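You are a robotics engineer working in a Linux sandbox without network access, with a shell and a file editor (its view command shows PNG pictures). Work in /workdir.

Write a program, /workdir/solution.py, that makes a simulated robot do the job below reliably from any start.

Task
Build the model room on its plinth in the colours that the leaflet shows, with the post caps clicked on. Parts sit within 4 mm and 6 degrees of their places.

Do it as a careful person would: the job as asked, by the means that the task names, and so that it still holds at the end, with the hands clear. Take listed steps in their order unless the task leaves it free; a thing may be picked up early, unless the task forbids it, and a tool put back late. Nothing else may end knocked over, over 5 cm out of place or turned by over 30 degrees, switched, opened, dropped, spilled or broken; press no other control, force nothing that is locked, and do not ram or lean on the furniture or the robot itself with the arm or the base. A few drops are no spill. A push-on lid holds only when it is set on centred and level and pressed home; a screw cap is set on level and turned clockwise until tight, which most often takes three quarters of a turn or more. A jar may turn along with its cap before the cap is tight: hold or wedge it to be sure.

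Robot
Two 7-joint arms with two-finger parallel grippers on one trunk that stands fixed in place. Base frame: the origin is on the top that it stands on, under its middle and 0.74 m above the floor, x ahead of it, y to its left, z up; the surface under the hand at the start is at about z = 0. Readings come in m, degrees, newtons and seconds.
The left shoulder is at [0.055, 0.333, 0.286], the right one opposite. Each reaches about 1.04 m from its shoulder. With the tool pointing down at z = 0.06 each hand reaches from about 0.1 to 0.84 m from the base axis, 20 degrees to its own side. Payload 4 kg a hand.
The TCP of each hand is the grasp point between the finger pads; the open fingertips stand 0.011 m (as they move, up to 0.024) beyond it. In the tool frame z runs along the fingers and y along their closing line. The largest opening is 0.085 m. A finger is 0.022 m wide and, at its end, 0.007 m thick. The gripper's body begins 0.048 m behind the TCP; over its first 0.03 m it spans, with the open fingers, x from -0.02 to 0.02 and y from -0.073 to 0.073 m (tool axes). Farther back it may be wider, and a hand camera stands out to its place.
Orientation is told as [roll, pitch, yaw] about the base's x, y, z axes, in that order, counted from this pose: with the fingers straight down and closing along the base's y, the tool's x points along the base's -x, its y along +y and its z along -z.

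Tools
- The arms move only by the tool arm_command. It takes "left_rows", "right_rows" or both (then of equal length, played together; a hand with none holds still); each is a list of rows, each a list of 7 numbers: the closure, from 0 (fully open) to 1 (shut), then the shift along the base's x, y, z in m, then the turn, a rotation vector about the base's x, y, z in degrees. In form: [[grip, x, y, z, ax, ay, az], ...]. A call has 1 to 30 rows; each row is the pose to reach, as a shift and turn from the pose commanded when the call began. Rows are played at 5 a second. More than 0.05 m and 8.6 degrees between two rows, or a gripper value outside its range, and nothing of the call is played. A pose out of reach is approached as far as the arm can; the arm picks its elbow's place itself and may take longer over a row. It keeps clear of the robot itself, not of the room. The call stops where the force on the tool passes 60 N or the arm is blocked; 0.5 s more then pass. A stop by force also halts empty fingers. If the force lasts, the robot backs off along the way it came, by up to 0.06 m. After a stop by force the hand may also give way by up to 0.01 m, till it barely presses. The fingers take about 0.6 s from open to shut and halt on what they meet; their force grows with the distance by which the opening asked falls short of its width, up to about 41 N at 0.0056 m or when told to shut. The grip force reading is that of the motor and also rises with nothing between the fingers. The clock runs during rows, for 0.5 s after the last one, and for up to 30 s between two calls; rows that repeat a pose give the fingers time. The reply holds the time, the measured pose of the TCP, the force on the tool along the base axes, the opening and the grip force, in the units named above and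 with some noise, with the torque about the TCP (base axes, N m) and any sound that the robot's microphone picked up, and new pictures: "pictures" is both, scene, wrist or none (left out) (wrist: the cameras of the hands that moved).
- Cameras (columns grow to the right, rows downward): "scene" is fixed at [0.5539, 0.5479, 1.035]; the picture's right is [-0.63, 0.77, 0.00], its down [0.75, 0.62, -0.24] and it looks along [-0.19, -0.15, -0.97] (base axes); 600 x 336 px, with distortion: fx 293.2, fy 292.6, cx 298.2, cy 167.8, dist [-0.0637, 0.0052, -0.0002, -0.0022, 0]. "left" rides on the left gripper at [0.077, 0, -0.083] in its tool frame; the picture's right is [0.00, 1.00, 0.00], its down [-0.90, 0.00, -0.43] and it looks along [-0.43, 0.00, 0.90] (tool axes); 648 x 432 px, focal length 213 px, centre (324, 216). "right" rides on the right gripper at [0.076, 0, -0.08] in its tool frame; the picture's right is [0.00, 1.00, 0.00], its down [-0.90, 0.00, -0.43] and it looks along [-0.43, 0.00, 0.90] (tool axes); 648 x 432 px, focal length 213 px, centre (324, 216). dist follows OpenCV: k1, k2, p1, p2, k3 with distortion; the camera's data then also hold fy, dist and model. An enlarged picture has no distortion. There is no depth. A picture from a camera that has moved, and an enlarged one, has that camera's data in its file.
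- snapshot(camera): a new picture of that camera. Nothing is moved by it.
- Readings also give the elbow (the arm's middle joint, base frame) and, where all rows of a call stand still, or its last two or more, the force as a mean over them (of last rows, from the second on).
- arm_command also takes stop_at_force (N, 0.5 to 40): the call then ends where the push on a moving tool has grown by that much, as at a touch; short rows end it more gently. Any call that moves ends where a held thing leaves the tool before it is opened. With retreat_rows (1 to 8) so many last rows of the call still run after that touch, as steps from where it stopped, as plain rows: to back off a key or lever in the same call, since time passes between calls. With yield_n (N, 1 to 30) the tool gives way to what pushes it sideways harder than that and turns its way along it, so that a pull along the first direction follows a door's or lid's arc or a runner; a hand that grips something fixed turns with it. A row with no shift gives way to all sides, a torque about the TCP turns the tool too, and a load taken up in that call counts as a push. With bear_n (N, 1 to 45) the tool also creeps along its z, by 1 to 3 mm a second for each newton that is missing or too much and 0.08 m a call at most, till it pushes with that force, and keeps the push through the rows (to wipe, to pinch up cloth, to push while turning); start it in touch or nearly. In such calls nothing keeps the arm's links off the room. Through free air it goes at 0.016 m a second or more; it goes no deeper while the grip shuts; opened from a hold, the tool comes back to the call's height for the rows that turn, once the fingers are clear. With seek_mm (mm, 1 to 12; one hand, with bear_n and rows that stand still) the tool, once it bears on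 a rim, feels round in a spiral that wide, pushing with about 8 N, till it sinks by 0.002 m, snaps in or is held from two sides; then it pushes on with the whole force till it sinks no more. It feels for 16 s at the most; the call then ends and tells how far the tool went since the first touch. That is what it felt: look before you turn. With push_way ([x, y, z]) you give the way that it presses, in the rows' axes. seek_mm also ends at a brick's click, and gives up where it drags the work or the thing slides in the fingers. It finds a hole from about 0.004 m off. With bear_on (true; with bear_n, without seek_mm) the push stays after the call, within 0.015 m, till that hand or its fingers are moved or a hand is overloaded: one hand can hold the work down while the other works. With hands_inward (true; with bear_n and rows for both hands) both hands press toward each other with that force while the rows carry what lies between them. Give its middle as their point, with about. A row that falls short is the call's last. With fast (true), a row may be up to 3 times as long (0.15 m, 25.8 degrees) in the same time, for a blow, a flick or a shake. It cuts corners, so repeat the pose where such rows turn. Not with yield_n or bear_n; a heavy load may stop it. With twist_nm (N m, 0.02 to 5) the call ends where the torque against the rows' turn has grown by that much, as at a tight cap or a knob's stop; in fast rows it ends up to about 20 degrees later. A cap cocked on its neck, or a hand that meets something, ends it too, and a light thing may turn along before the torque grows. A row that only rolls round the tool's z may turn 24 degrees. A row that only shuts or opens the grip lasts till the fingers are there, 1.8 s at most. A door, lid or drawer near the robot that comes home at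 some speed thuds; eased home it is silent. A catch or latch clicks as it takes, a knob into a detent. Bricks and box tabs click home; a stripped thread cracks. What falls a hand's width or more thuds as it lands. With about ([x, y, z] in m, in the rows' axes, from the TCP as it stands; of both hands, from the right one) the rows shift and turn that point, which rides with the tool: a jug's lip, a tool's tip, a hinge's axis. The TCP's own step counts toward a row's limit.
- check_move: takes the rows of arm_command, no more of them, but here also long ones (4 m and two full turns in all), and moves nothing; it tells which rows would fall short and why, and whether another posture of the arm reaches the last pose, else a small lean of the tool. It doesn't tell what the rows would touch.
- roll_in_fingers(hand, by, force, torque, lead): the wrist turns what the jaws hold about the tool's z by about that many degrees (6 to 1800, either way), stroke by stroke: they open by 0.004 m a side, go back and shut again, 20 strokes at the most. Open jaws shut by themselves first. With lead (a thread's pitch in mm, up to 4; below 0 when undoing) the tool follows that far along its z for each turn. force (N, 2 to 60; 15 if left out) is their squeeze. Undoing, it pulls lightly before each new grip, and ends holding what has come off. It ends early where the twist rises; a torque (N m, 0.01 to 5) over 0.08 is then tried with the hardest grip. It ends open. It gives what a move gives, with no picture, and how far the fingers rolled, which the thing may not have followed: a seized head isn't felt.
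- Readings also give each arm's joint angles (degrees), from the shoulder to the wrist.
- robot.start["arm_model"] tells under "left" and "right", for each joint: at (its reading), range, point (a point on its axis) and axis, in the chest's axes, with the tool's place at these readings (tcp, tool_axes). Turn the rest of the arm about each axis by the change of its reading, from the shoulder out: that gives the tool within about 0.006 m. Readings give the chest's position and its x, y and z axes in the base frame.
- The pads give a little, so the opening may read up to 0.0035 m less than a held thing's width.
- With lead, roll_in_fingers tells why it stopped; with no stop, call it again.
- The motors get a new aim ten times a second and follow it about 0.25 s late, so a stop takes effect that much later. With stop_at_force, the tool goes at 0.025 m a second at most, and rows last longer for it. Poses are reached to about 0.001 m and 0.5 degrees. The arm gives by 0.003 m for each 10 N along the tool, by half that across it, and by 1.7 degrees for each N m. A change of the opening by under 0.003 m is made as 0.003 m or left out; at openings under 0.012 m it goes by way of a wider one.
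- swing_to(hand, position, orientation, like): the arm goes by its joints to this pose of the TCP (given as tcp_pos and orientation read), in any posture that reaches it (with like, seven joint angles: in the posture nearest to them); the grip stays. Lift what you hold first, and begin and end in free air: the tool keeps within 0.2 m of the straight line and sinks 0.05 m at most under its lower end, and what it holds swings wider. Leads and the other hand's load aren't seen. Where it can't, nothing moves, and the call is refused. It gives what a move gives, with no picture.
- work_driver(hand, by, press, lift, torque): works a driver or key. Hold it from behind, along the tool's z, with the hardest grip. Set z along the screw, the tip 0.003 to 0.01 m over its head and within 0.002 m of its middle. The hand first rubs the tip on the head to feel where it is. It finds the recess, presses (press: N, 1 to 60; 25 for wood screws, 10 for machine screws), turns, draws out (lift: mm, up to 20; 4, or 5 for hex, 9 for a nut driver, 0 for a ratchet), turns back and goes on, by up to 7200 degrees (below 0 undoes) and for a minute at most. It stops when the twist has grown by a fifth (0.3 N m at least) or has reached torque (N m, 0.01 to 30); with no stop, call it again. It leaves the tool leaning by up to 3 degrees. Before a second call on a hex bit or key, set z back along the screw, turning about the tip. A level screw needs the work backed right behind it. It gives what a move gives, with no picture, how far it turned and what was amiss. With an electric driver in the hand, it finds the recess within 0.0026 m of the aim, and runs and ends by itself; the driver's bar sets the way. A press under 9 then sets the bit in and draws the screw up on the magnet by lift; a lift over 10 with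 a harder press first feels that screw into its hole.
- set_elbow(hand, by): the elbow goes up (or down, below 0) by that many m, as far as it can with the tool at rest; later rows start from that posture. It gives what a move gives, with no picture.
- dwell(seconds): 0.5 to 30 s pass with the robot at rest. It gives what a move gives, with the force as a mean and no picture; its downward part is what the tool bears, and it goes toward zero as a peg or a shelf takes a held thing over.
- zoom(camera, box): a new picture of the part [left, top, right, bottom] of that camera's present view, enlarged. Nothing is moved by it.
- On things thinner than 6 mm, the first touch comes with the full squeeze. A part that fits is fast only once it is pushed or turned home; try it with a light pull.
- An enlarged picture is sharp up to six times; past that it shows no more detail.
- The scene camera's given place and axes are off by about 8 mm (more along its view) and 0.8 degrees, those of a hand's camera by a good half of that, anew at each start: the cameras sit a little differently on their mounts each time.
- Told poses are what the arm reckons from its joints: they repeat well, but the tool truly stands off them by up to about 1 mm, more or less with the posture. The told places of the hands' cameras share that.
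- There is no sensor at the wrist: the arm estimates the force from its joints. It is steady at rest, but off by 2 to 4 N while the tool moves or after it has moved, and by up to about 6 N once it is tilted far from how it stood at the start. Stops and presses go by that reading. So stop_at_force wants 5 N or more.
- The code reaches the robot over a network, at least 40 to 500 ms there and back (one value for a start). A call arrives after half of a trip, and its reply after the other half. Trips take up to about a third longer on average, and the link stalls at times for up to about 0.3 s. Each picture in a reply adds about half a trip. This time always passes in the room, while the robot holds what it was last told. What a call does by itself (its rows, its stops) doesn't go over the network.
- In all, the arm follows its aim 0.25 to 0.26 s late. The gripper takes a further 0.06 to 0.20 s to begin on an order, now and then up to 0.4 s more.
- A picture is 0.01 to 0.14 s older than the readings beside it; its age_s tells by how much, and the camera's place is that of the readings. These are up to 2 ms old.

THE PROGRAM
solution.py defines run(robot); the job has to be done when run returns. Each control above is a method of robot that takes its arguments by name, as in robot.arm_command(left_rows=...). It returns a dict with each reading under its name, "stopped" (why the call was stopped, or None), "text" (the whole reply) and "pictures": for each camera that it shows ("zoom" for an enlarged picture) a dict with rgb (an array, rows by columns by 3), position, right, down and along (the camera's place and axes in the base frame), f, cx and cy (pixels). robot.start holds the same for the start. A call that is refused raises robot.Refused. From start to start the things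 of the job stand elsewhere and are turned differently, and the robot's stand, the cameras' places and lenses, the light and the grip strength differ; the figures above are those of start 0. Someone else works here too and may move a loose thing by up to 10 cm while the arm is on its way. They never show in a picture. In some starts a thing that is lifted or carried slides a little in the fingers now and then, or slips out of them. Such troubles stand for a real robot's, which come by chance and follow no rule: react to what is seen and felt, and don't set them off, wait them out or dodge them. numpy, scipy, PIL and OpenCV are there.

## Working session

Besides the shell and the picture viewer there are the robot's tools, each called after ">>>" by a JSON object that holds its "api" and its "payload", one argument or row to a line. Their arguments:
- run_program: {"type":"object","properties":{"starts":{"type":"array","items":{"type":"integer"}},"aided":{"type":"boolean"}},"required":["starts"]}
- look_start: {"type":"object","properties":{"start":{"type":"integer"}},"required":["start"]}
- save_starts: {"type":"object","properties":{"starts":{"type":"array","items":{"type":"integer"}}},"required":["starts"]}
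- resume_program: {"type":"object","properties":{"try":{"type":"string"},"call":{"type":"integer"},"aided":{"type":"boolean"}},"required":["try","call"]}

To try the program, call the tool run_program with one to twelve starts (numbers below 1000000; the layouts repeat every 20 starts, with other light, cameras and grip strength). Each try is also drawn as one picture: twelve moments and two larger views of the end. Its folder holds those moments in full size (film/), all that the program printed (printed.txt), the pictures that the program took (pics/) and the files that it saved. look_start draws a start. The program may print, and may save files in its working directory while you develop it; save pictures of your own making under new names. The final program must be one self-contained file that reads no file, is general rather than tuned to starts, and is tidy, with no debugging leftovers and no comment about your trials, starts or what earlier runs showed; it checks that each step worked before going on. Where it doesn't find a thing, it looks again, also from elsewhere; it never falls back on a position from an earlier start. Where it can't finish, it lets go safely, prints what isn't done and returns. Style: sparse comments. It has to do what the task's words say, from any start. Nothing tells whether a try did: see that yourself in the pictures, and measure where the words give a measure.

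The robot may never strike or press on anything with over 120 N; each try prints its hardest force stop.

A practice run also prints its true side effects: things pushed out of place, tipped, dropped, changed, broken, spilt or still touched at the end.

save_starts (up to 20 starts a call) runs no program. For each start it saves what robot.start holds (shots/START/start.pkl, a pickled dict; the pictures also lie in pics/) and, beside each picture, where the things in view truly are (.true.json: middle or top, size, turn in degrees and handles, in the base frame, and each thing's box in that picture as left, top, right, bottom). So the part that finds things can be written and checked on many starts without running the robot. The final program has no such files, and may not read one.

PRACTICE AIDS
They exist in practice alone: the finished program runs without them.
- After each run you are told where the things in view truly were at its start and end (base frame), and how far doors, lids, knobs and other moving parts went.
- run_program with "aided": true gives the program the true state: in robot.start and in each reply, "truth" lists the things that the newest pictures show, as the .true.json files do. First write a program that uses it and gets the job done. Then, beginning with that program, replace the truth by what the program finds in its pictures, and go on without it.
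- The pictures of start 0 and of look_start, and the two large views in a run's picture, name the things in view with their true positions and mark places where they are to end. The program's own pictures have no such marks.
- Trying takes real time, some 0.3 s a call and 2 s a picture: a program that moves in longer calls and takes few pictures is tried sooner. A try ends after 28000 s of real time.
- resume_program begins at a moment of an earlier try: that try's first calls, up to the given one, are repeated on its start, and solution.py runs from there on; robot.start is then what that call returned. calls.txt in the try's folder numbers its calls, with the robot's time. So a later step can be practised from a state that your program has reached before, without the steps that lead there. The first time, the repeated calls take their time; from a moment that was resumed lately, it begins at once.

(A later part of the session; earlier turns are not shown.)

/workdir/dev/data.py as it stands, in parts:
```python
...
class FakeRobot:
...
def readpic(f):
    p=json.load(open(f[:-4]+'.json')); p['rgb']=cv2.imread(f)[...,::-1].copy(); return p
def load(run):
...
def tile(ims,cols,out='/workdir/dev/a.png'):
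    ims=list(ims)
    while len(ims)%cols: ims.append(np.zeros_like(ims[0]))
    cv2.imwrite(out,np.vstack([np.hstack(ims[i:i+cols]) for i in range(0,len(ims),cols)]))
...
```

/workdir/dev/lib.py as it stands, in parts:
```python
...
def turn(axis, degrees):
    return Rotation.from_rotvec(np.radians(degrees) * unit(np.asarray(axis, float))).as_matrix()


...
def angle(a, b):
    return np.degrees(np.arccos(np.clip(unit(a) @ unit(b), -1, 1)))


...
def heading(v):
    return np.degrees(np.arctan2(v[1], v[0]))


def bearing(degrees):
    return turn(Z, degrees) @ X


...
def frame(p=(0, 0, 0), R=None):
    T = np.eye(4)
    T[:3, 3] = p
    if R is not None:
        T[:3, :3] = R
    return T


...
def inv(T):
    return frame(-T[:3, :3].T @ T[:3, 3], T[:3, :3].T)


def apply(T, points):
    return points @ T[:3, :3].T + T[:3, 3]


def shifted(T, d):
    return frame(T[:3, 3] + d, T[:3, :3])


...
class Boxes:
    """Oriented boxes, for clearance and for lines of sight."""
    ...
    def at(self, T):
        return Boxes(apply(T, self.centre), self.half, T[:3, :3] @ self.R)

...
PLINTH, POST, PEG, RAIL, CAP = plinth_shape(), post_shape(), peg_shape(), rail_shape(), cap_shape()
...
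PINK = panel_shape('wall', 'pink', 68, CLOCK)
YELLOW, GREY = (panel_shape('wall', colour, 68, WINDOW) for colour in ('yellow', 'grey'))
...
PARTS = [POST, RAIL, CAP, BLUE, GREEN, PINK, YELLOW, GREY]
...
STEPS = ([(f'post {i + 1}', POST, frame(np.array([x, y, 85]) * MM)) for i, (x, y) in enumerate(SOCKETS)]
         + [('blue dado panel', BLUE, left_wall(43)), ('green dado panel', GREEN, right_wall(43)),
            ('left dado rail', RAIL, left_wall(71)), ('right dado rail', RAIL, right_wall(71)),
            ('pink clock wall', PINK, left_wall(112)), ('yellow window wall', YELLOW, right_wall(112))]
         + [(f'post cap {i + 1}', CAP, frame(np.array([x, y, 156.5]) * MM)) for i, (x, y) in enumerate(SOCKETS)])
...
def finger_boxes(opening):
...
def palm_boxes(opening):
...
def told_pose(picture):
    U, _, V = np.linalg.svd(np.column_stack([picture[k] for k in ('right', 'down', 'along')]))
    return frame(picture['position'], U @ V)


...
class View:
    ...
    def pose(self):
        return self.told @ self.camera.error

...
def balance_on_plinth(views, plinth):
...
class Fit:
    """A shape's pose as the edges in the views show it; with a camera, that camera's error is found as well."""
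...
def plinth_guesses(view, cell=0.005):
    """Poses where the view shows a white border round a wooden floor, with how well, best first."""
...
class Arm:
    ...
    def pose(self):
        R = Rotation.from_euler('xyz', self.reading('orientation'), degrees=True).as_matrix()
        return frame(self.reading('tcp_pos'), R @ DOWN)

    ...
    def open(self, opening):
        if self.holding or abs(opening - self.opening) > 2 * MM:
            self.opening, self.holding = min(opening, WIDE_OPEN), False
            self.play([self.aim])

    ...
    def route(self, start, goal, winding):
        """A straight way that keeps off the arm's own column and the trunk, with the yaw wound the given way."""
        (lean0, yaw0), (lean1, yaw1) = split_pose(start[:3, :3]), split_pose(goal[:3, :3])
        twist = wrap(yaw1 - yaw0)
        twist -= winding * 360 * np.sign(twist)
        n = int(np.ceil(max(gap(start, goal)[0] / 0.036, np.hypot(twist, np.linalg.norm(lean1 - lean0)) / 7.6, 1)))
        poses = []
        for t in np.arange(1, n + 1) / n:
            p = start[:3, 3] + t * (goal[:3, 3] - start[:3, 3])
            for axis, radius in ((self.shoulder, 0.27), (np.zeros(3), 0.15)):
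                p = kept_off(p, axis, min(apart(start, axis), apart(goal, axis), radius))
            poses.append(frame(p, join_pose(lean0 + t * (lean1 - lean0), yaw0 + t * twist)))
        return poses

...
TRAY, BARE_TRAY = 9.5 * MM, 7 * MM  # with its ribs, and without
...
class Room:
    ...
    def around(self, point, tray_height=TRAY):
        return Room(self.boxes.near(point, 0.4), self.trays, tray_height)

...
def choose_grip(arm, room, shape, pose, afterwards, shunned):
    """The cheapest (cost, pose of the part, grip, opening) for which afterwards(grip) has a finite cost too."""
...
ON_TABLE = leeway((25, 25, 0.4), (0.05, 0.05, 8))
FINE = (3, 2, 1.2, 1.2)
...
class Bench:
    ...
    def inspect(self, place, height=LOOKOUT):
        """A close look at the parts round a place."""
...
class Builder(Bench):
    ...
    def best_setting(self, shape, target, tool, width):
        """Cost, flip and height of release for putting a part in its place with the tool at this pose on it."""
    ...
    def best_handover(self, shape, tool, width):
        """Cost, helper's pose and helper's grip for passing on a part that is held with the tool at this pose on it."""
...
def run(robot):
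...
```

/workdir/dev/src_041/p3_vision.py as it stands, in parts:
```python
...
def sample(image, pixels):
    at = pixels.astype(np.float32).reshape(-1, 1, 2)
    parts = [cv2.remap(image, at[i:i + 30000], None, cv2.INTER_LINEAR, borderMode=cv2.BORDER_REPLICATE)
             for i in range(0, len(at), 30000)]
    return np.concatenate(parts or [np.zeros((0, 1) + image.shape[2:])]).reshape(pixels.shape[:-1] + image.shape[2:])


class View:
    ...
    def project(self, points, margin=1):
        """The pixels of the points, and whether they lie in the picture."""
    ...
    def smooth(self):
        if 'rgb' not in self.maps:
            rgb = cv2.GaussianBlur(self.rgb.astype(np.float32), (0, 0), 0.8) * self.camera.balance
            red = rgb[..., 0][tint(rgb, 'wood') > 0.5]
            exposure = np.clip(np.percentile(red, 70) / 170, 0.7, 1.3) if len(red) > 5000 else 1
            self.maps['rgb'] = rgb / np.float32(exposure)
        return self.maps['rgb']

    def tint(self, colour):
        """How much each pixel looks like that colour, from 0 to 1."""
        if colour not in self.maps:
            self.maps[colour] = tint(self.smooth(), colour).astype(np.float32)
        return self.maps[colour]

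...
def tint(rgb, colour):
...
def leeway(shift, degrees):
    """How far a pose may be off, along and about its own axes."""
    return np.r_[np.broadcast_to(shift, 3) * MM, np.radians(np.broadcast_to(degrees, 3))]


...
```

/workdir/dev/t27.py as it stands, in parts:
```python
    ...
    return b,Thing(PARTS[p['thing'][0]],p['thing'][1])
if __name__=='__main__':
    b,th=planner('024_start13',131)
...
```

```bash
cd /workdir/dev; cat > t84.py <<'E'
from t27 import *
def offline(run,side='left',guess=None):
    st=pickle.load(open(f'/workdir/shots/{int(run.split("start")[1])%20}/start.pkl','rb'))
    r=FakeRobot(); r.start=st; b=Builder(r)
    if side=='right': b.arm,b.helper=b.helper,b.arm
    cam=b.arm.camera; fs=sorted(glob.glob(f'/workdir/runs/{run}/pics/*.png'))[3:]
    def V(n,w=.085):
        p=readpic([f for f in fs if int(f.split('/')[-1][:3])==n][0])
        return View(p,cam,(finger_boxes(w)+palm_boxes(w)).at(told_pose(p)@inv(cam.mount)))
    ns=[int(f.split('/')[-1][:3]) for f in fs]
    g=plinth_guesses(V(ns[0]))[0][1]; views=[V(n) for n in ns[1:5]]
    fit=Fit(PLINTH,g,views,ON_TABLE,reach=(16,12,9,7,5)+FINE,camera=cam); balance_on_plinth(views,fit.pose)
    fit=Fit(PLINTH,fit.pose,views+[V(n) for n in ns[5:12]],ON_TABLE,reach=FINE,camera=cam)
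    return b,V
def show(b):
    for f in b.loose: print('  ',f.shape.kind,f.shape.colour,round(f.quality,2),np.round(f.pose[:3,3]*1e3,1),round(heading(f.pose[:3,0]),1),round(angle(f.pose[:3,2],Z),1))
if __name__=='__main__':
    b,V=offline('044_start320'); print(np.round(b.arm.camera.error,5).tolist(),b.arm.camera.balance)
    b.plinth=frame((.387,.325,0),turn(Z,-13)); b.built={n:(s,T) for n,s,T in STEPS[:7]}
    for ns,w in (((337,339,341),.03),((354,356,358),.085),((387,389,392),.085)):
        b.circle=lambda *a,**k:[V(n,w) for n in ns]
        b.inspect(np.array([.36,.08,0])); show(b)
        th=[t for t in b.loose if t.shape is PINK][0]; target=STEPS[7][2]
        for h,wary in ((TRAY,True),(0,False)):
            room=b.room(th,wary).around(th.pose[:3,3],h)
            for nm,pur in (('straight',lambda g:b.best_setting(PINK,target,g.tool,g.width)[0]),('turn',lambda g:b.best_handover(PINK,g.tool,g.width)[0])):
                p=choose_grip(b.arm,room,PINK,th.pose,pur,[])
                print(wary,nm,p and (round(p[0],1),np.round(p[2].tool[:3,3]*1e3),p[2].across,p[3]))
        if ns[0]==337: pickle.dump(([(PARTS.index(t.shape),t.pose,t.quality) for t in b.loose],b.arm.camera.error,b.arm.camera.balance,b.plinth),open('s320.pkl','wb'))
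E
python3 t84.py
```

```text
[[1.0, 0.00131, -0.00092, -0.00098], [-0.00131, 1.0, 0.00044, 0.00299], [0.00092, -0.00044, 1.0, -0.00415], [0.0, 0.0, 0.0, 1.0]] [0.97605896 0.99250937 1.0331384 ]
   wall pink 1.11 [378.7  87.5  43.4] -104.7 42.6
True straight (np.float64(4.7), array([-2.,  0., 28.]), np.False_, np.float64(0.022))
True turn (np.float64(4.7), array([-2.,  0., 28.]), np.False_, np.float64(0.022))
False straight (np.float64(4.7), array([-2.,  0., 28.]), np.False_, np.float64(0.022))
False turn (np.float64(4.7), array([-2.,  0., 28.]), np.False_, np.float64(0.022))
   wall pink 1.13 [370.5  88.1  43.5] -103.6 42.9
True straight (np.float64(4.7), array([-2.,  0., 28.]), np.False_, np.float64(0.022))
True turn (np.float64(4.6), array([-2.,  0., 28.]), np.False_, np.float64(0.022))
False straight (np.float64(4.7), array([-2.,  0., 28.]), np.False_, np.float64(0.022))
False turn (np.float64(4.6), array([-2.,  0., 28.]), np.False_, np.float64(0.022))
   wall pink 1.12 [355.4  89.2  43.5] -101.0 42.8
   wall yellow 0.6 [282.7  73.   41.8] 79.2 2.7
True straight None
True turn (np.float64(9.0), array([  1., -16.,   0.]), np.True_, np.float64(0.07600000000000001))
False straight (np.float64(4.4), array([-2.,  0., 28.]), np.False_, np.float64(0.022))
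False turn (np.float64(4.4), array([-2.,  0., 28.]), np.False_, np.float64(0.022))
```

```bash
cd /workdir/dev; sed -i 's/(((337,339,341),.03),((354,356,358),.085),((387,389,392),.085))/(((318,320,322),.01),((334,337,339),.03),((351,354,356),.085),((385,387,389),.085))/; s/ns\[0\]==337/ns[0]==318/' t84.py; python3 t84.py | grep -v "^False"; python3 - <<'E'
from data import *
d='/workdir/runs/044_start320/pics/'
tile([cv2.imread(d+f'{n}_zoom.png') for n in (318,320,322,324,341,358)],2)
E
```

```text
[[1.0, 0.00131, -0.00092, -0.00098], [-0.00131, 1.0, 0.00044, 0.00299], [0.00092, -0.00044, 1.0, -0.00415], [0.0, 0.0, 0.0, 1.0]] [0.97605896 0.99250937 1.0331384 ]
   wall pink 1.07 [398.6  79.2  41.7] 75.3 0.0
True straight (np.float64(1.2), array([-1.,  0., 28.]), np.False_, np.float64(0.022))
True turn (np.float64(1.1), array([-1.,  0., 28.]), np.False_, np.float64(0.022))
   wall pink 1.07 [378.8  87.4  43.6] 75.4 42.3
True straight (np.float64(4.6), array([-2.,  0., 28.]), np.False_, np.float64(0.022))
True turn (np.float64(4.6), array([-2.,  0., 28.]), np.False_, np.float64(0.022))
   wall pink 1.09 [370.5  88.5  43.2] 76.5 42.2
   wall yellow 0.97 [305.1 101.4  41.6] -103.5 0.0
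True straight None
True turn (np.float64(13.3), array([  7., -19.,   0.]), np.True_, np.float64(0.07600000000000001))
   wall pink 1.08 [355.5  89.5  43.5] 79.2 42.2
   wall yellow 1.0 [289.4  99.3  41.9] -100.9 0.0
True straight None
True turn (np.float64(10.5), array([  5., -18.,   0.]), np.True_, np.float64(0.07600000000000001))
```

View /workdir/dev/a.png

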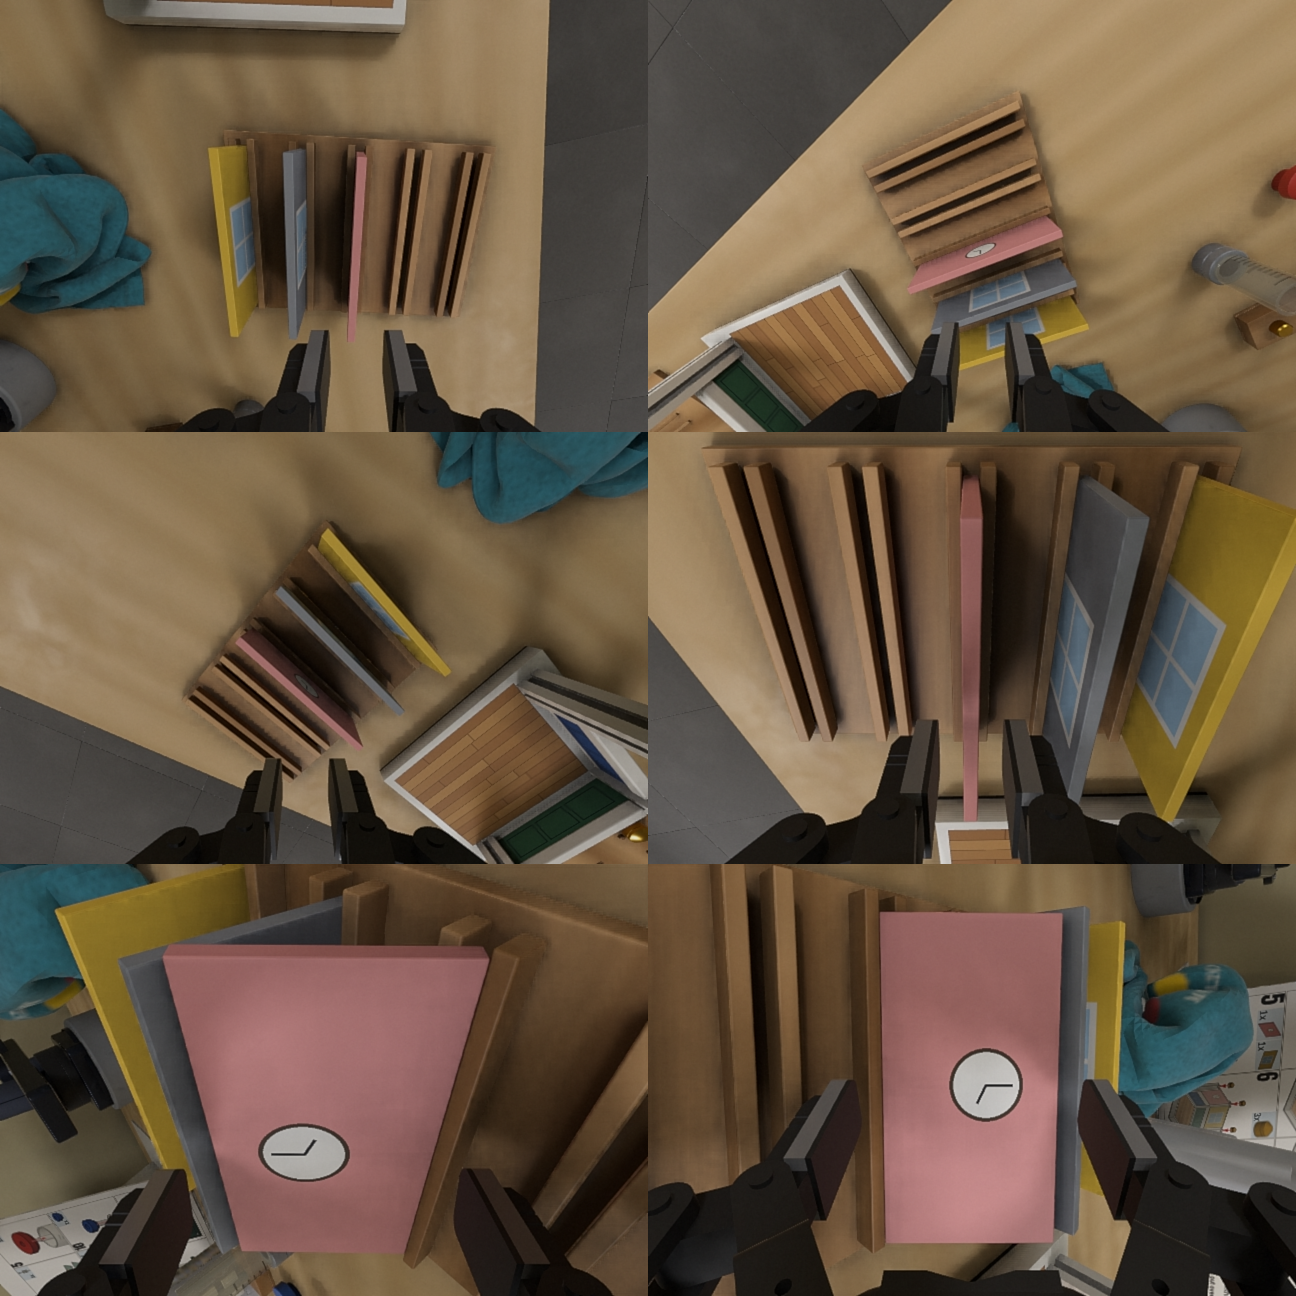

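```bash
cd /workdir/dev; sed -n '/^def tint/,/^def balance/p' src/p3_vision.py; sed -n '/^class Hull/,$p' src/p3_vision.py; grep -h -o "wall/gre q[0-9.]*" ../runs/04[01]*/log.txt | sort | uniq -c | awk '{printf "%s:%s ",$3,$1}'; for d in ../runs/04[01]*; do echo -n "$(basename $d):$(grep -c 'wall/gre q' $d/log.txt) "; done
```

```text
def tint(rgb, colour):
    hue, saturation, value = cv2.split(cv2.cvtColor(rgb, cv2.COLOR_RGB2HSV))
    hue = (hue + 60) % 360 - 60

    def band(low, high, soft):
        return ramp(hue, low - soft, low) * ramp(hue, high + soft, high)

    if colour == 'white':
        warmth = (rgb[..., 0] - rgb[..., 2]) / (value + 1)
        pale = ramp(saturation + 0.001 * np.minimum(value, 190), 0.385, 0.305)
        return pale * ramp(value + 600 * np.clip(warmth, -0.1, 0.13), 115, 150)
    if colour in ('gold', 'yellow'):
        rich = ramp(saturation + 0.03 * (hue - 30), 0.68, 0.82) * ramp(value, 30, 55)
        shine = np.maximum(ramp(saturation, 0.3, 0.42), ramp(value, 190, 220) * (colour == 'gold'))
        return rich * shine * band(27 if colour == 'gold' else 40, 60, 5)
    low, high, soft, faint, strong = HUES[colour]
    return (band(low, high, soft) * ramp(saturation, faint - 0.08, faint) * ramp(saturation, strong + 0.08, strong)
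            * ramp(value, 14, 26))


def share_seen(views, colour, points, screens):
    """For each point, the share of the views that see it in which it has the colour."""
    yes, seen = 0, 0
    for view in views:
        pixels, inside = view.project(points)
        clear = inside * sample((~view.cover(screens + view.hand.grown(2 * MM))).astype(np.float32), pixels)
        yes, seen = yes + clear * sample(view.tint(colour), pixels), seen + clear
    return yes / (seen + 0.05)


def balance_on_plinth(views, plinth):
class Hull:
    """For each colour, how far the views agree that a cell over the table has it."""

    def __init__(self, views, colours, centre, radius, known):
        self.origin = np.r_[centre[:2] - radius, VOXEL / 2]
        size = (round(2 * radius / VOXEL),) * 2 + (45,)
        self.seen = np.zeros(size, np.float32)
        self.yes = {colour: np.zeros(size, np.float32) for colour in colours}
        for view in views:
            clear = ~view.cover(view.hand.grown(3 * MM) + known.grown(1.5 * MM))
            layers = [(self.seen, clear.astype(np.float32))] + [(self.yes[c], clear * view.tint(c)) for c in colours]
            first = apply(inv(view.pose), self.origin + VOXEL * np.moveaxis(np.indices((1, *size[1:]))[:, 0], 0, -1))
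            for i in range(size[0]):
                q = first + i * VOXEL * view.pose[0, :3]
                pixels = (view.centre + view.f * q[..., :2] / np.maximum(q[..., 2:], 1e-4)).astype(np.float32)
                for total, image in layers:
                    total[i] += cv2.remap(image, pixels, None, cv2.INTER_LINEAR)

    def cells(self, colour):
        lead = self.yes[colour] - 0.8 * (self.seen - self.yes[colour])
        return self.origin + VOXEL * np.argwhere((lead > 0.9) & (lead > 0.72 * ndimage.maximum_filter(lead, 9)))

    def bars(self):
        """Middles and directions of white bars as long as a post or a rail, best first."""
        share = ndimage.gaussian_filter((self.yes['white'] / (self.seen + 0.5)) ** 2, 0.6)
        bulk = ndimage.uniform_filter(share, (13, 13, 5))
        index = np.argwhere((share > 0.3) & (share - bulk > 0.1) & (share > 0.8 * ndimage.maximum_filter(share, 3)))
        share = np.pad(share, 26)
        strides = np.array(share.strides) // share.itemsize
        start, best, best_way = (index + 26) @ strides, np.zeros(len(index)), np.zeros((len(index), 3))

        def mean(offsets, power=1.0):
            steps = np.round(offsets / VOXEL).astype(int) @ strides
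            return np.mean([share.flat[start + k] ** power for k in steps], 0) ** (1 / power)

        for tilt in range(0, 91, 10):
            for yaw in np.linspace(0, 360, max(1, int(40 * np.sin(np.radians(tilt)))), endpoint=False):
                u, v, way = (turn(Z, yaw) @ turn(Y, tilt)).T
                line = np.linspace(-0.052, 0.052, 9)[:, None] * way
                flank = np.maximum(*(mean(np.vstack([line[::2] + 0.024 * w, line[::2] - 0.024 * w])) for w in (u, v)))
                merit = mean(line, 0.5) - flank - 0.3 * mean(np.outer((-0.088, -0.076, 0.076, 0.088), way))
                best_way[merit > best], best = way, np.maximum(merit, best)
        found, points = [], self.origin + VOXEL * index
        while len(found) < 12 and best.max(initial=0) > 0.12:
            middle, way = points[best.argmax()], best_way[best.argmax()]
            found.append((middle, way))
            along = np.clip((points - middle) @ way, -0.065, 0.065)
            best[np.linalg.norm(points - middle - along[:, None] * way, axis=1) < 0.022] = 0
        return found


def clusters(points, link):
    if not len(points):
        return []
    index = np.round((points - points.min(0)) / VOXEL).astype(int)
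    filled = np.zeros(index.max(0) + 1, bool)
    filled[tuple(index.T)] = True
    labels = ndimage.label(ndimage.maximum_filter(filled, link), np.ones((3, 3, 3)))[0][tuple(index.T)]
    return sorted((points[labels == k] for k in np.unique(labels)), key=len, reverse=True)


def main_axes(points):
    return np.linalg.svd(points - points.mean(0), full_matrices=False)[2]


def bar_guesses(shape, middle, way):
    if shape is RAIL:
        R = axes(np.cross(Z, way), np.cross(way, np.cross(Z, way)))
        return [frame(middle, R @ turn(X, roll)) for roll in (0, 90)] if abs(way[2]) < 0.8 else []
    if abs(way[2]) > 0.9:
        return [frame(np.r_[middle[:2], 0.09], turn(Z, yaw)) for yaw in (0, 30, 60)]
    return [frame(middle, axes(np.cross(Z, way), sign * way)) for sign in (1, -1)]


def panel_guesses(shape, cloud):
    along, across, _ = main_axes(cloud)
    if not 0.07 < np.ptp(cloud @ along) < 0.19:
        return []
    guesses, level = [], unit(along * (1, 1, 0))
    leaning = [(level, turn(level, lean) @ Z) for lean in (0, -45, 45, -90, 90)]
    for x, z in leaning + [(along, across), (along, -across)]:
        R = axes(np.cross(z, x), z)
        low, middle, high = np.percentile(cloud @ R, (2, 50, 98), axis=0)
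        if z[2] > 0.9:
            guesses.append(frame(R @ ((low[0] + high[0]) / 2, middle[1], high[2] - shape.size[2] / 2), R))
        elif z[2] > -0.5:
            depths = cloud @ R[:, 1]
            widest = max(depths[::5], key=lambda depth: np.count_nonzero(np.abs(depths - depth) < VOXEL))
            guesses.append(frame(R @ ((low[0] + high[0]) / 2, widest, (low[2] + high[2]) / 2), R))
    return guesses


def cap_guesses(middle):
    leaning = [turn(bearing(a), tilt) for tilt, step in ((30, 90), (90, 60), (145, 90), (180, 360)) for a in range(0, 360, step)]
    return [frame(middle, R) for R in [np.eye(3)] + leaning]


def candidates(hull, shapes):
    """For each thing that may be one of these parts, the shapes and poses that it may have."""
    found = []
    white = [shape for shape in shapes if shape.colour == 'white']
    if white:
        found += [[(shape, T) for shape in white for T in bar_guesses(shape, *bar)] for bar in hull.bars()]
    for shape in shapes:
        if shape is CAP:
            clouds = [c for c in clusters(hull.cells('gold'), 1) if len(c) > 8 and np.ptp(c[:, :2], axis=0).max() < 0.07]
            found += [[(CAP, frame(np.maximum(c.mean(0), (-9, -9, 0.009))))] for c in clouds[:12]]
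        elif shape not in white:
            clouds = [c for c in clusters(hull.cells(shape.colour), 3)[:4] if len(c) > 30]
            found += [[(shape, T) for T in panel_guesses(shape, c)] for c in clouds]
    return [guesses for guesses in found if guesses]


def best_fit(guesses, views, screens, spread=leeway(12, 15)):
    return max((Fit(shape, T, views, spread, screens) for shape, T in guesses), key=lambda fit: fit.quality)
040_start300:0 040_start301:0 040_start302:0 040_start303:0 040_start304:0 040_start305:0 040_start306:0 040_start307:0 040_start308:0 040_start309:0 040_start310:0 040_start311:0 041_start310:0 041_start312:0 041_start313:0 041_start314:0 041_start315:0 041_start316:0 041_start317:0 041_start318:0 041_start319:0 041_start330:0 041_start350:0 041_start94:0 
```

```bash
cd /workdir/dev; grep -c "wall/gr" ../runs/0[234]*/log.txt | awk -F: '$2>0' | wc -l; grep -h -o "wall/gr[0-9][0-9.]*" ../runs/04[01]*/log.txt | tr '\n' ' '; echo; cat > t85.py <<'E'
from t84 import *
b,V=offline('044_start320')
b.plinth=frame((.387,.325,0),turn(Z,-13)); b.built={n:(s,T) for n,s,T in STEPS[:7]}
ims=[]
for n in (318,320,322):
    v=V(n,.03); ims+=[v.rgb[...,::-1], np.dstack([(v.tint('grey')*255).astype(np.uint8)]*3)]
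tile(ims,2)
views=[V(n,.03) for n in (318,320,322)]
G=frame((.357,.09,.042),turn(Z,75))
for sc in (Boxes(),PINK.boxes.at(frame((.399,.079,.042),turn(Z,75)))):
    f=Fit(GREY,G,views,leeway(12,15),sc); print(f.quality,f.score,f.count,f.pose[:3,3])
for v in views:
    pts=apply(G,np.array([(x,y,z) for x in (-.05,0,.05) for y,z in ((0,.034),(.003,.028))]))
    px,_=v.project(pts); print(np.round(cv2.cvtColor(sample(v.smooth(),px)[None],cv2.COLOR_RGB2HSV)[0],2).tolist())
E
python3 t85.py; sed -n '/^class Fit/,/^def plinth_guesses/p' src/p3_vision.py | tail -45
```

```text
28
wall/gr0.26 wall/gr0.29 wall/gr0.25 wall/gr0.30 wall/gr0.38 
0.20790151863316686 0.5179588898074908 442 [0.35557062 0.09058281 0.04243622]
0.20790151863316686 0.5179588898074908 442 [0.35557062 0.09058281 0.04243622]
[[221.60000610351562, 0.09000000357627869, 141.99000549316406], [219.52000427246094, 0.07999999821186066, 140.3000030517578], [218.9600067138672, 0.10000000149011612, 139.4600067138672], [217.67999267578125, 0.10000000149011612, 140.83999633789062], [223.8000030517578, 0.09000000357627869, 142.7100067138672], [221.5500030517578, 0.09000000357627869, 141.6699981689453]]
[[221.85000610351562, 0.09000000357627869, 129.38999938964844], [222.57000732421875, 0.09000000357627869, 129.66000366210938], [220.38999938964844, 0.07999999821186066, 127.44999694824219], [220.3699951171875, 0.09000000357627869, 126.9000015258789], [24.850000381469727, 0.07000000029802322, 95.5199966430664], [15.270000457763672, 0.07000000029802322, 96.16000366210938]]
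[[219.58999633789062, 0.09000000357627869, 133.4600067138672], [213.63999938964844, 0.03999999910593033, 107.31999969482422], [219.5500030517578, 0.09000000357627869, 131.88999938964844], [214.88999938964844, 0.07000000029802322, 117.83999633789062], [218.97000122070312, 0.07000000029802322, 132.30999755859375], [220.17999267578125, 0.05999999865889549, 124.58000183105469]]
            found = [match_edges(shape, self.pose, view, screens, r * MM) for view in views]
            point, across, shift, merit, noise, ends = map(np.concatenate, zip(*found))
            J = np.c_[across, np.cross(point, across), np.zeros((len(point), 6)), ends]
            if camera:
                J[:, 6:12] = np.vstack([self.camera_rows(view, *f[:2]) for view, f in zip(views, found)])
            off = np.r_[twist(inv(guess) @ self.pose), twist(camera.error) if camera else np.zeros(6), 0]
            step = np.zeros(13)
            for scale in (1, 0.6, 0.35, 0.25):
                miss = (shift - J @ step) / np.maximum(scale * r * MM, 1.3 * noise)
                weight = merit * np.where(ends, 1, 0.5) / (1 + miss ** 2) ** 2 / (4 * noise ** 2 + (0.5 * r * MM) ** 2)
                step = np.linalg.solve(J.T @ (J * weight[:, None]) + prior, J.T @ (weight * shift) - prior @ off)
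            self.pose = self.pose @ untwist(step[:6])
            if camera:
                camera.error = camera.error @ untwist(step[6:12])
        hit = ramp(merit, 0.04, 0.25) * np.exp(-0.5 * ((shift - J @ step) / (2 * noise)) ** 2)
        self.count = int(ends.sum())
        self.score = hit[ends].sum() / (self.count + 5)
        self.match = self.score + 0.3 * hit[~ends].sum() / ((~ends).sum() + 5)
        fill, metal = surface(shape, self.pose, views, screens)
        self.quality = self.match * ramp(fill, 0.15, 0.6)
        if shape is CAP:
            self.quality *= metal * cap_faces(self.pose, views, screens)
        elif shape.kind == 'dado' and self.pose[2, 2] < 0.7:
            self.quality *= skirting(self.pose, views, screens)

    def camera_rows(self, view, point, across):
        T = inv(view.pose) @ self.pose
        q, g = apply(T, point), across @ T[:3, :3].T
        return -np.hstack([g, np.cross(q, g)])


# ---------------------------------------------------------------- finding the plinth

def plinth_pattern(yaw, cell):
    ticks = np.arange(-0.145, 0.1451, cell / 2)
    x, y = np.moveaxis(np.stack(np.meshgrid(ticks, ticks, indexing='ij'), -1) @ turn(Z, yaw)[:2, :2] / MM, -1, 0)
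    white = (np.maximum(abs(x), abs(y)) < 95) & (np.maximum(abs(x - 13), abs(y + 13)) > 74)
    for sx, sy in SOCKETS:
        white &= np.maximum(abs(x - sx), abs(y - sy)) > 7
    near = np.maximum(abs(x), abs(y)) < 112
    pattern = cv2.GaussianBlur(white.astype(np.float32), (0, 0), 1.5)[::2, ::2]
    return pattern, near[::2, ::2].astype(np.float32)


def plinth_guesses(view, cell=0.005):
```

View /workdir/dev/a.png

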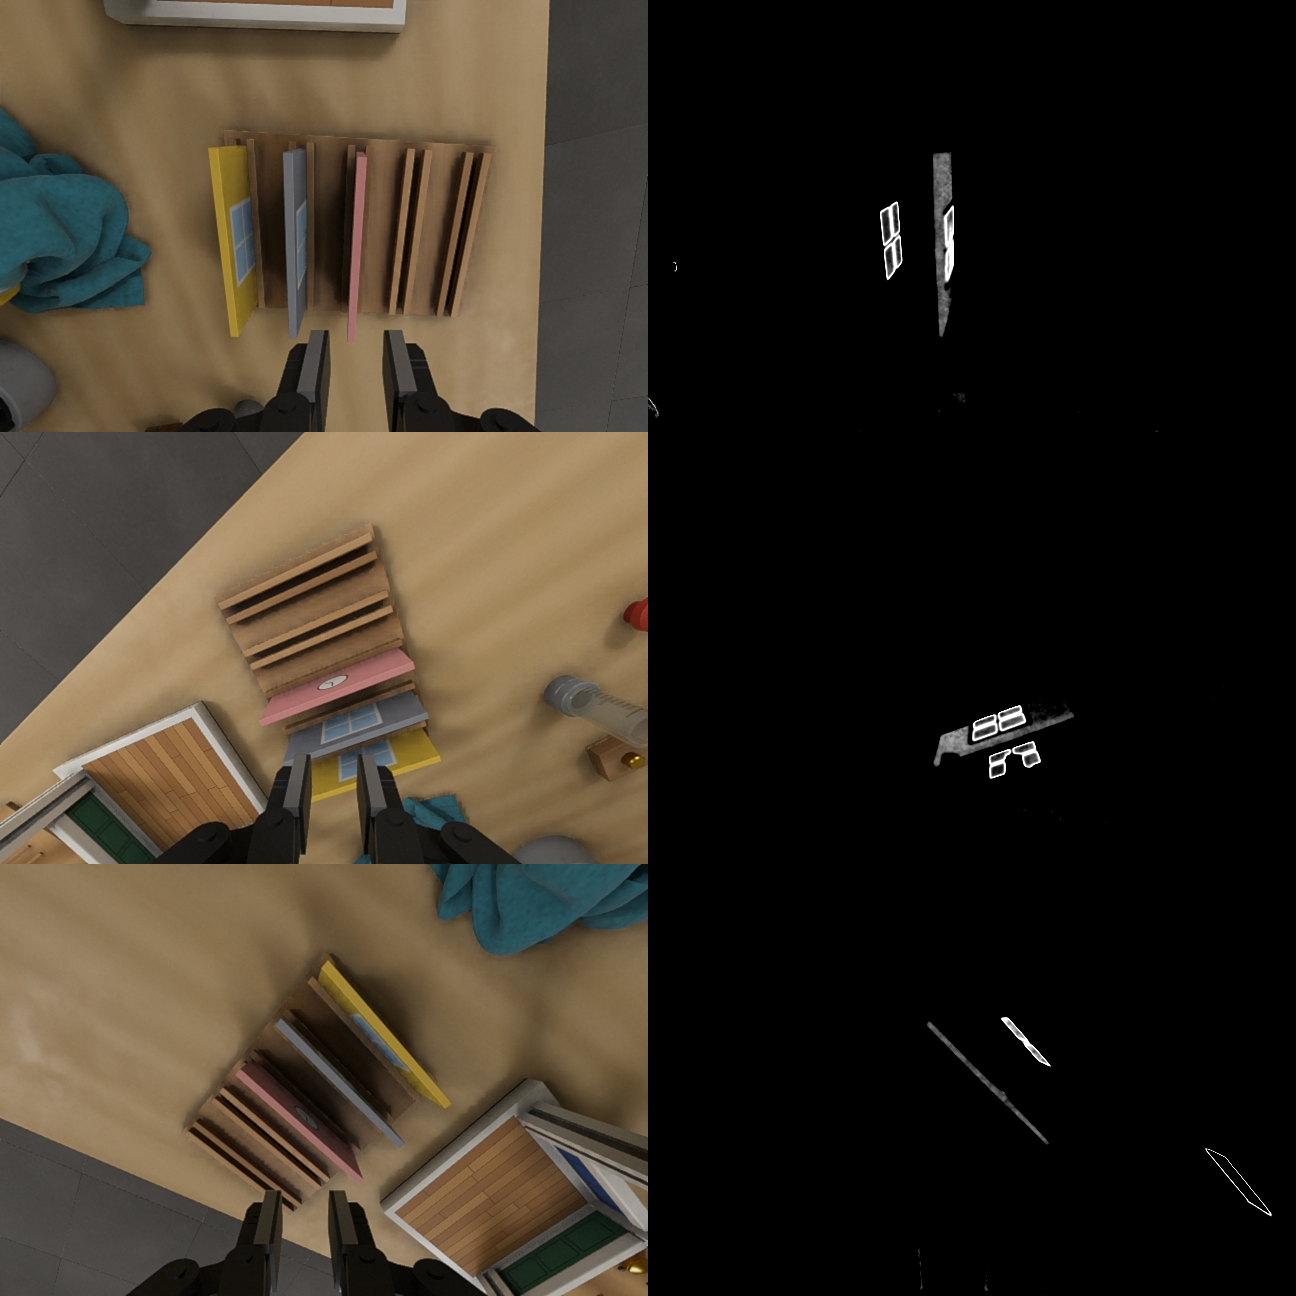

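```bash
cd /workdir/dev; grep -n "GREY\|grey" src/*.py; cat > t86.py <<'E'
from t84 import *
b,V=offline('044_start320')
b.plinth=frame((.387,.325,0),turn(Z,-13)); b.built={n:(s,T) for n,s,T in STEPS[:7]}
b.circle=lambda *a,**k:[V(n,.03) for n in (334,337,339)]
b.inspect(np.array([.36,.08,0])); th=b.loose[0]
G=frame((.357,.09,.042),turn(Z,75)); Yl=frame((.314,.101,.042),turn(Z,75))
target=STEPS[7][2]
pickle.dump((th.pose,b.arm.camera.error,b.arm.camera.balance),open('s320.pkl','wb'))
for s in (-.052,-.044,-.036,0,.036,.044,.052):
    P=shifted(th.pose,s*bearing(75)); b.loose=[QT(YELLOW,G,1),QT(YELLOW,Yl,1)]
    room=b.room().around(P[:3,3])
    for nm,pur in (('straight',lambda g:b.best_setting(PINK,target,g.tool,g.width)[0]),('turn',lambda g:b.best_handover(PINK,g.tool,g.width)[0])):
        p=choose_grip(b.arm,room,PINK,P,pur,[])
        if p: T=p[1]@p[2].tool
        print(s,nm,p and (round(p[0],1),np.round(p[2].tool[:3,3]*1e3),'across' if p[2].across else 'face',round(p[2].cost,1),p[2].touch,p[3],np.round(T[:3,2],2),np.round(T[:3,0],2)))
E
python3 t86.py
```

```text
src/p2_parts.py:127:YELLOW, GREY = (panel_shape('wall', colour, 68, WINDOW) for colour in ('yellow', 'grey'))
src/p2_parts.py:129:PARTS = [POST, RAIL, CAP, BLUE, GREEN, PINK, YELLOW, GREY]
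src/p3_vision.py:96:        'grey': (205, 235, 12, 0.14, 0.24), 'wood': (24, 40, 4, 0.24, 0.6), 'table': (33.5, 40, 2, 0.2, 0.52),
src/p6_job.py:184:        shapes = [shape for shape in PARTS if shape is GREY or any(shape is s and name not in self.built for name, s, _ in STEPS)]
src/p6_job.py:213:                      and thing.quality > max({CAP: 0.7, GREY: 0}.get(thing.shape, 0.55), 0.7 * self.over_plinth(thing))]
-0.052 straight (np.float64(15.0), array([-46.,   0.,  28.]), 'face', np.float64(11.6), np.int64(332), np.float64(0.022), array([ 0.68,  0.  , -0.73]), array([-0.14, -0.98, -0.13]))
-0.052 turn (np.float64(14.1), array([-46.,   0.,  28.]), 'face', np.float64(11.6), np.int64(332), np.float64(0.022), array([ 0.68,  0.  , -0.73]), array([-0.14, -0.98, -0.13]))
-0.044 straight (np.float64(15.5), array([-47.,   0.,  28.]), 'face', np.float64(11.5), np.int64(334), np.float64(0.022), array([ 0.69,  0.09, -0.71]), array([-0.07, -0.98, -0.19]))
-0.044 turn (np.float64(14.5), array([-47.,   0.,  28.]), 'face', np.float64(11.5), np.int64(334), np.float64(0.022), array([ 0.69,  0.09, -0.71]), array([-0.07, -0.98, -0.19]))
-0.036 straight (np.float64(19.1), array([-49.,   0.,  42.]), 'face', np.float64(14.1), np.int64(178), np.float64(0.022), array([ 0.68,  0.  , -0.73]), array([-0.14, -0.98, -0.13]))
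-0.036 turn (np.float64(18.3), array([-49.,   0.,  42.]), 'face', np.float64(14.1), np.int64(178), np.float64(0.022), array([ 0.68,  0.  , -0.73]), array([-0.14, -0.98, -0.13]))
0 straight None
0 turn None
0.036 straight None
0.036 turn (np.float64(18.6), array([ 50., -11.,   0.]), 'across', np.float64(11.5), np.int64(66), np.float64(0.084), array([-0.76, -0.24, -0.61]), array([-0.07,  0.96, -0.28]))
0.044 straight None
0.044 turn (np.float64(18.7), array([ 50., -11.,   0.]), 'across', np.float64(11.5), np.int64(66), np.float64(0.084), array([-0.76, -0.24, -0.61]), array([-0.07,  0.96, -0.28]))
0.052 straight None
0.052 turn (np.float64(15.3), array([ 26., -16.,   0.]), 'across', np.float64(8.1), np.int64(27), np.float64(0.084), array([-0.76, -0.24, -0.61]), array([-0.07,  0.96, -0.28]))
```

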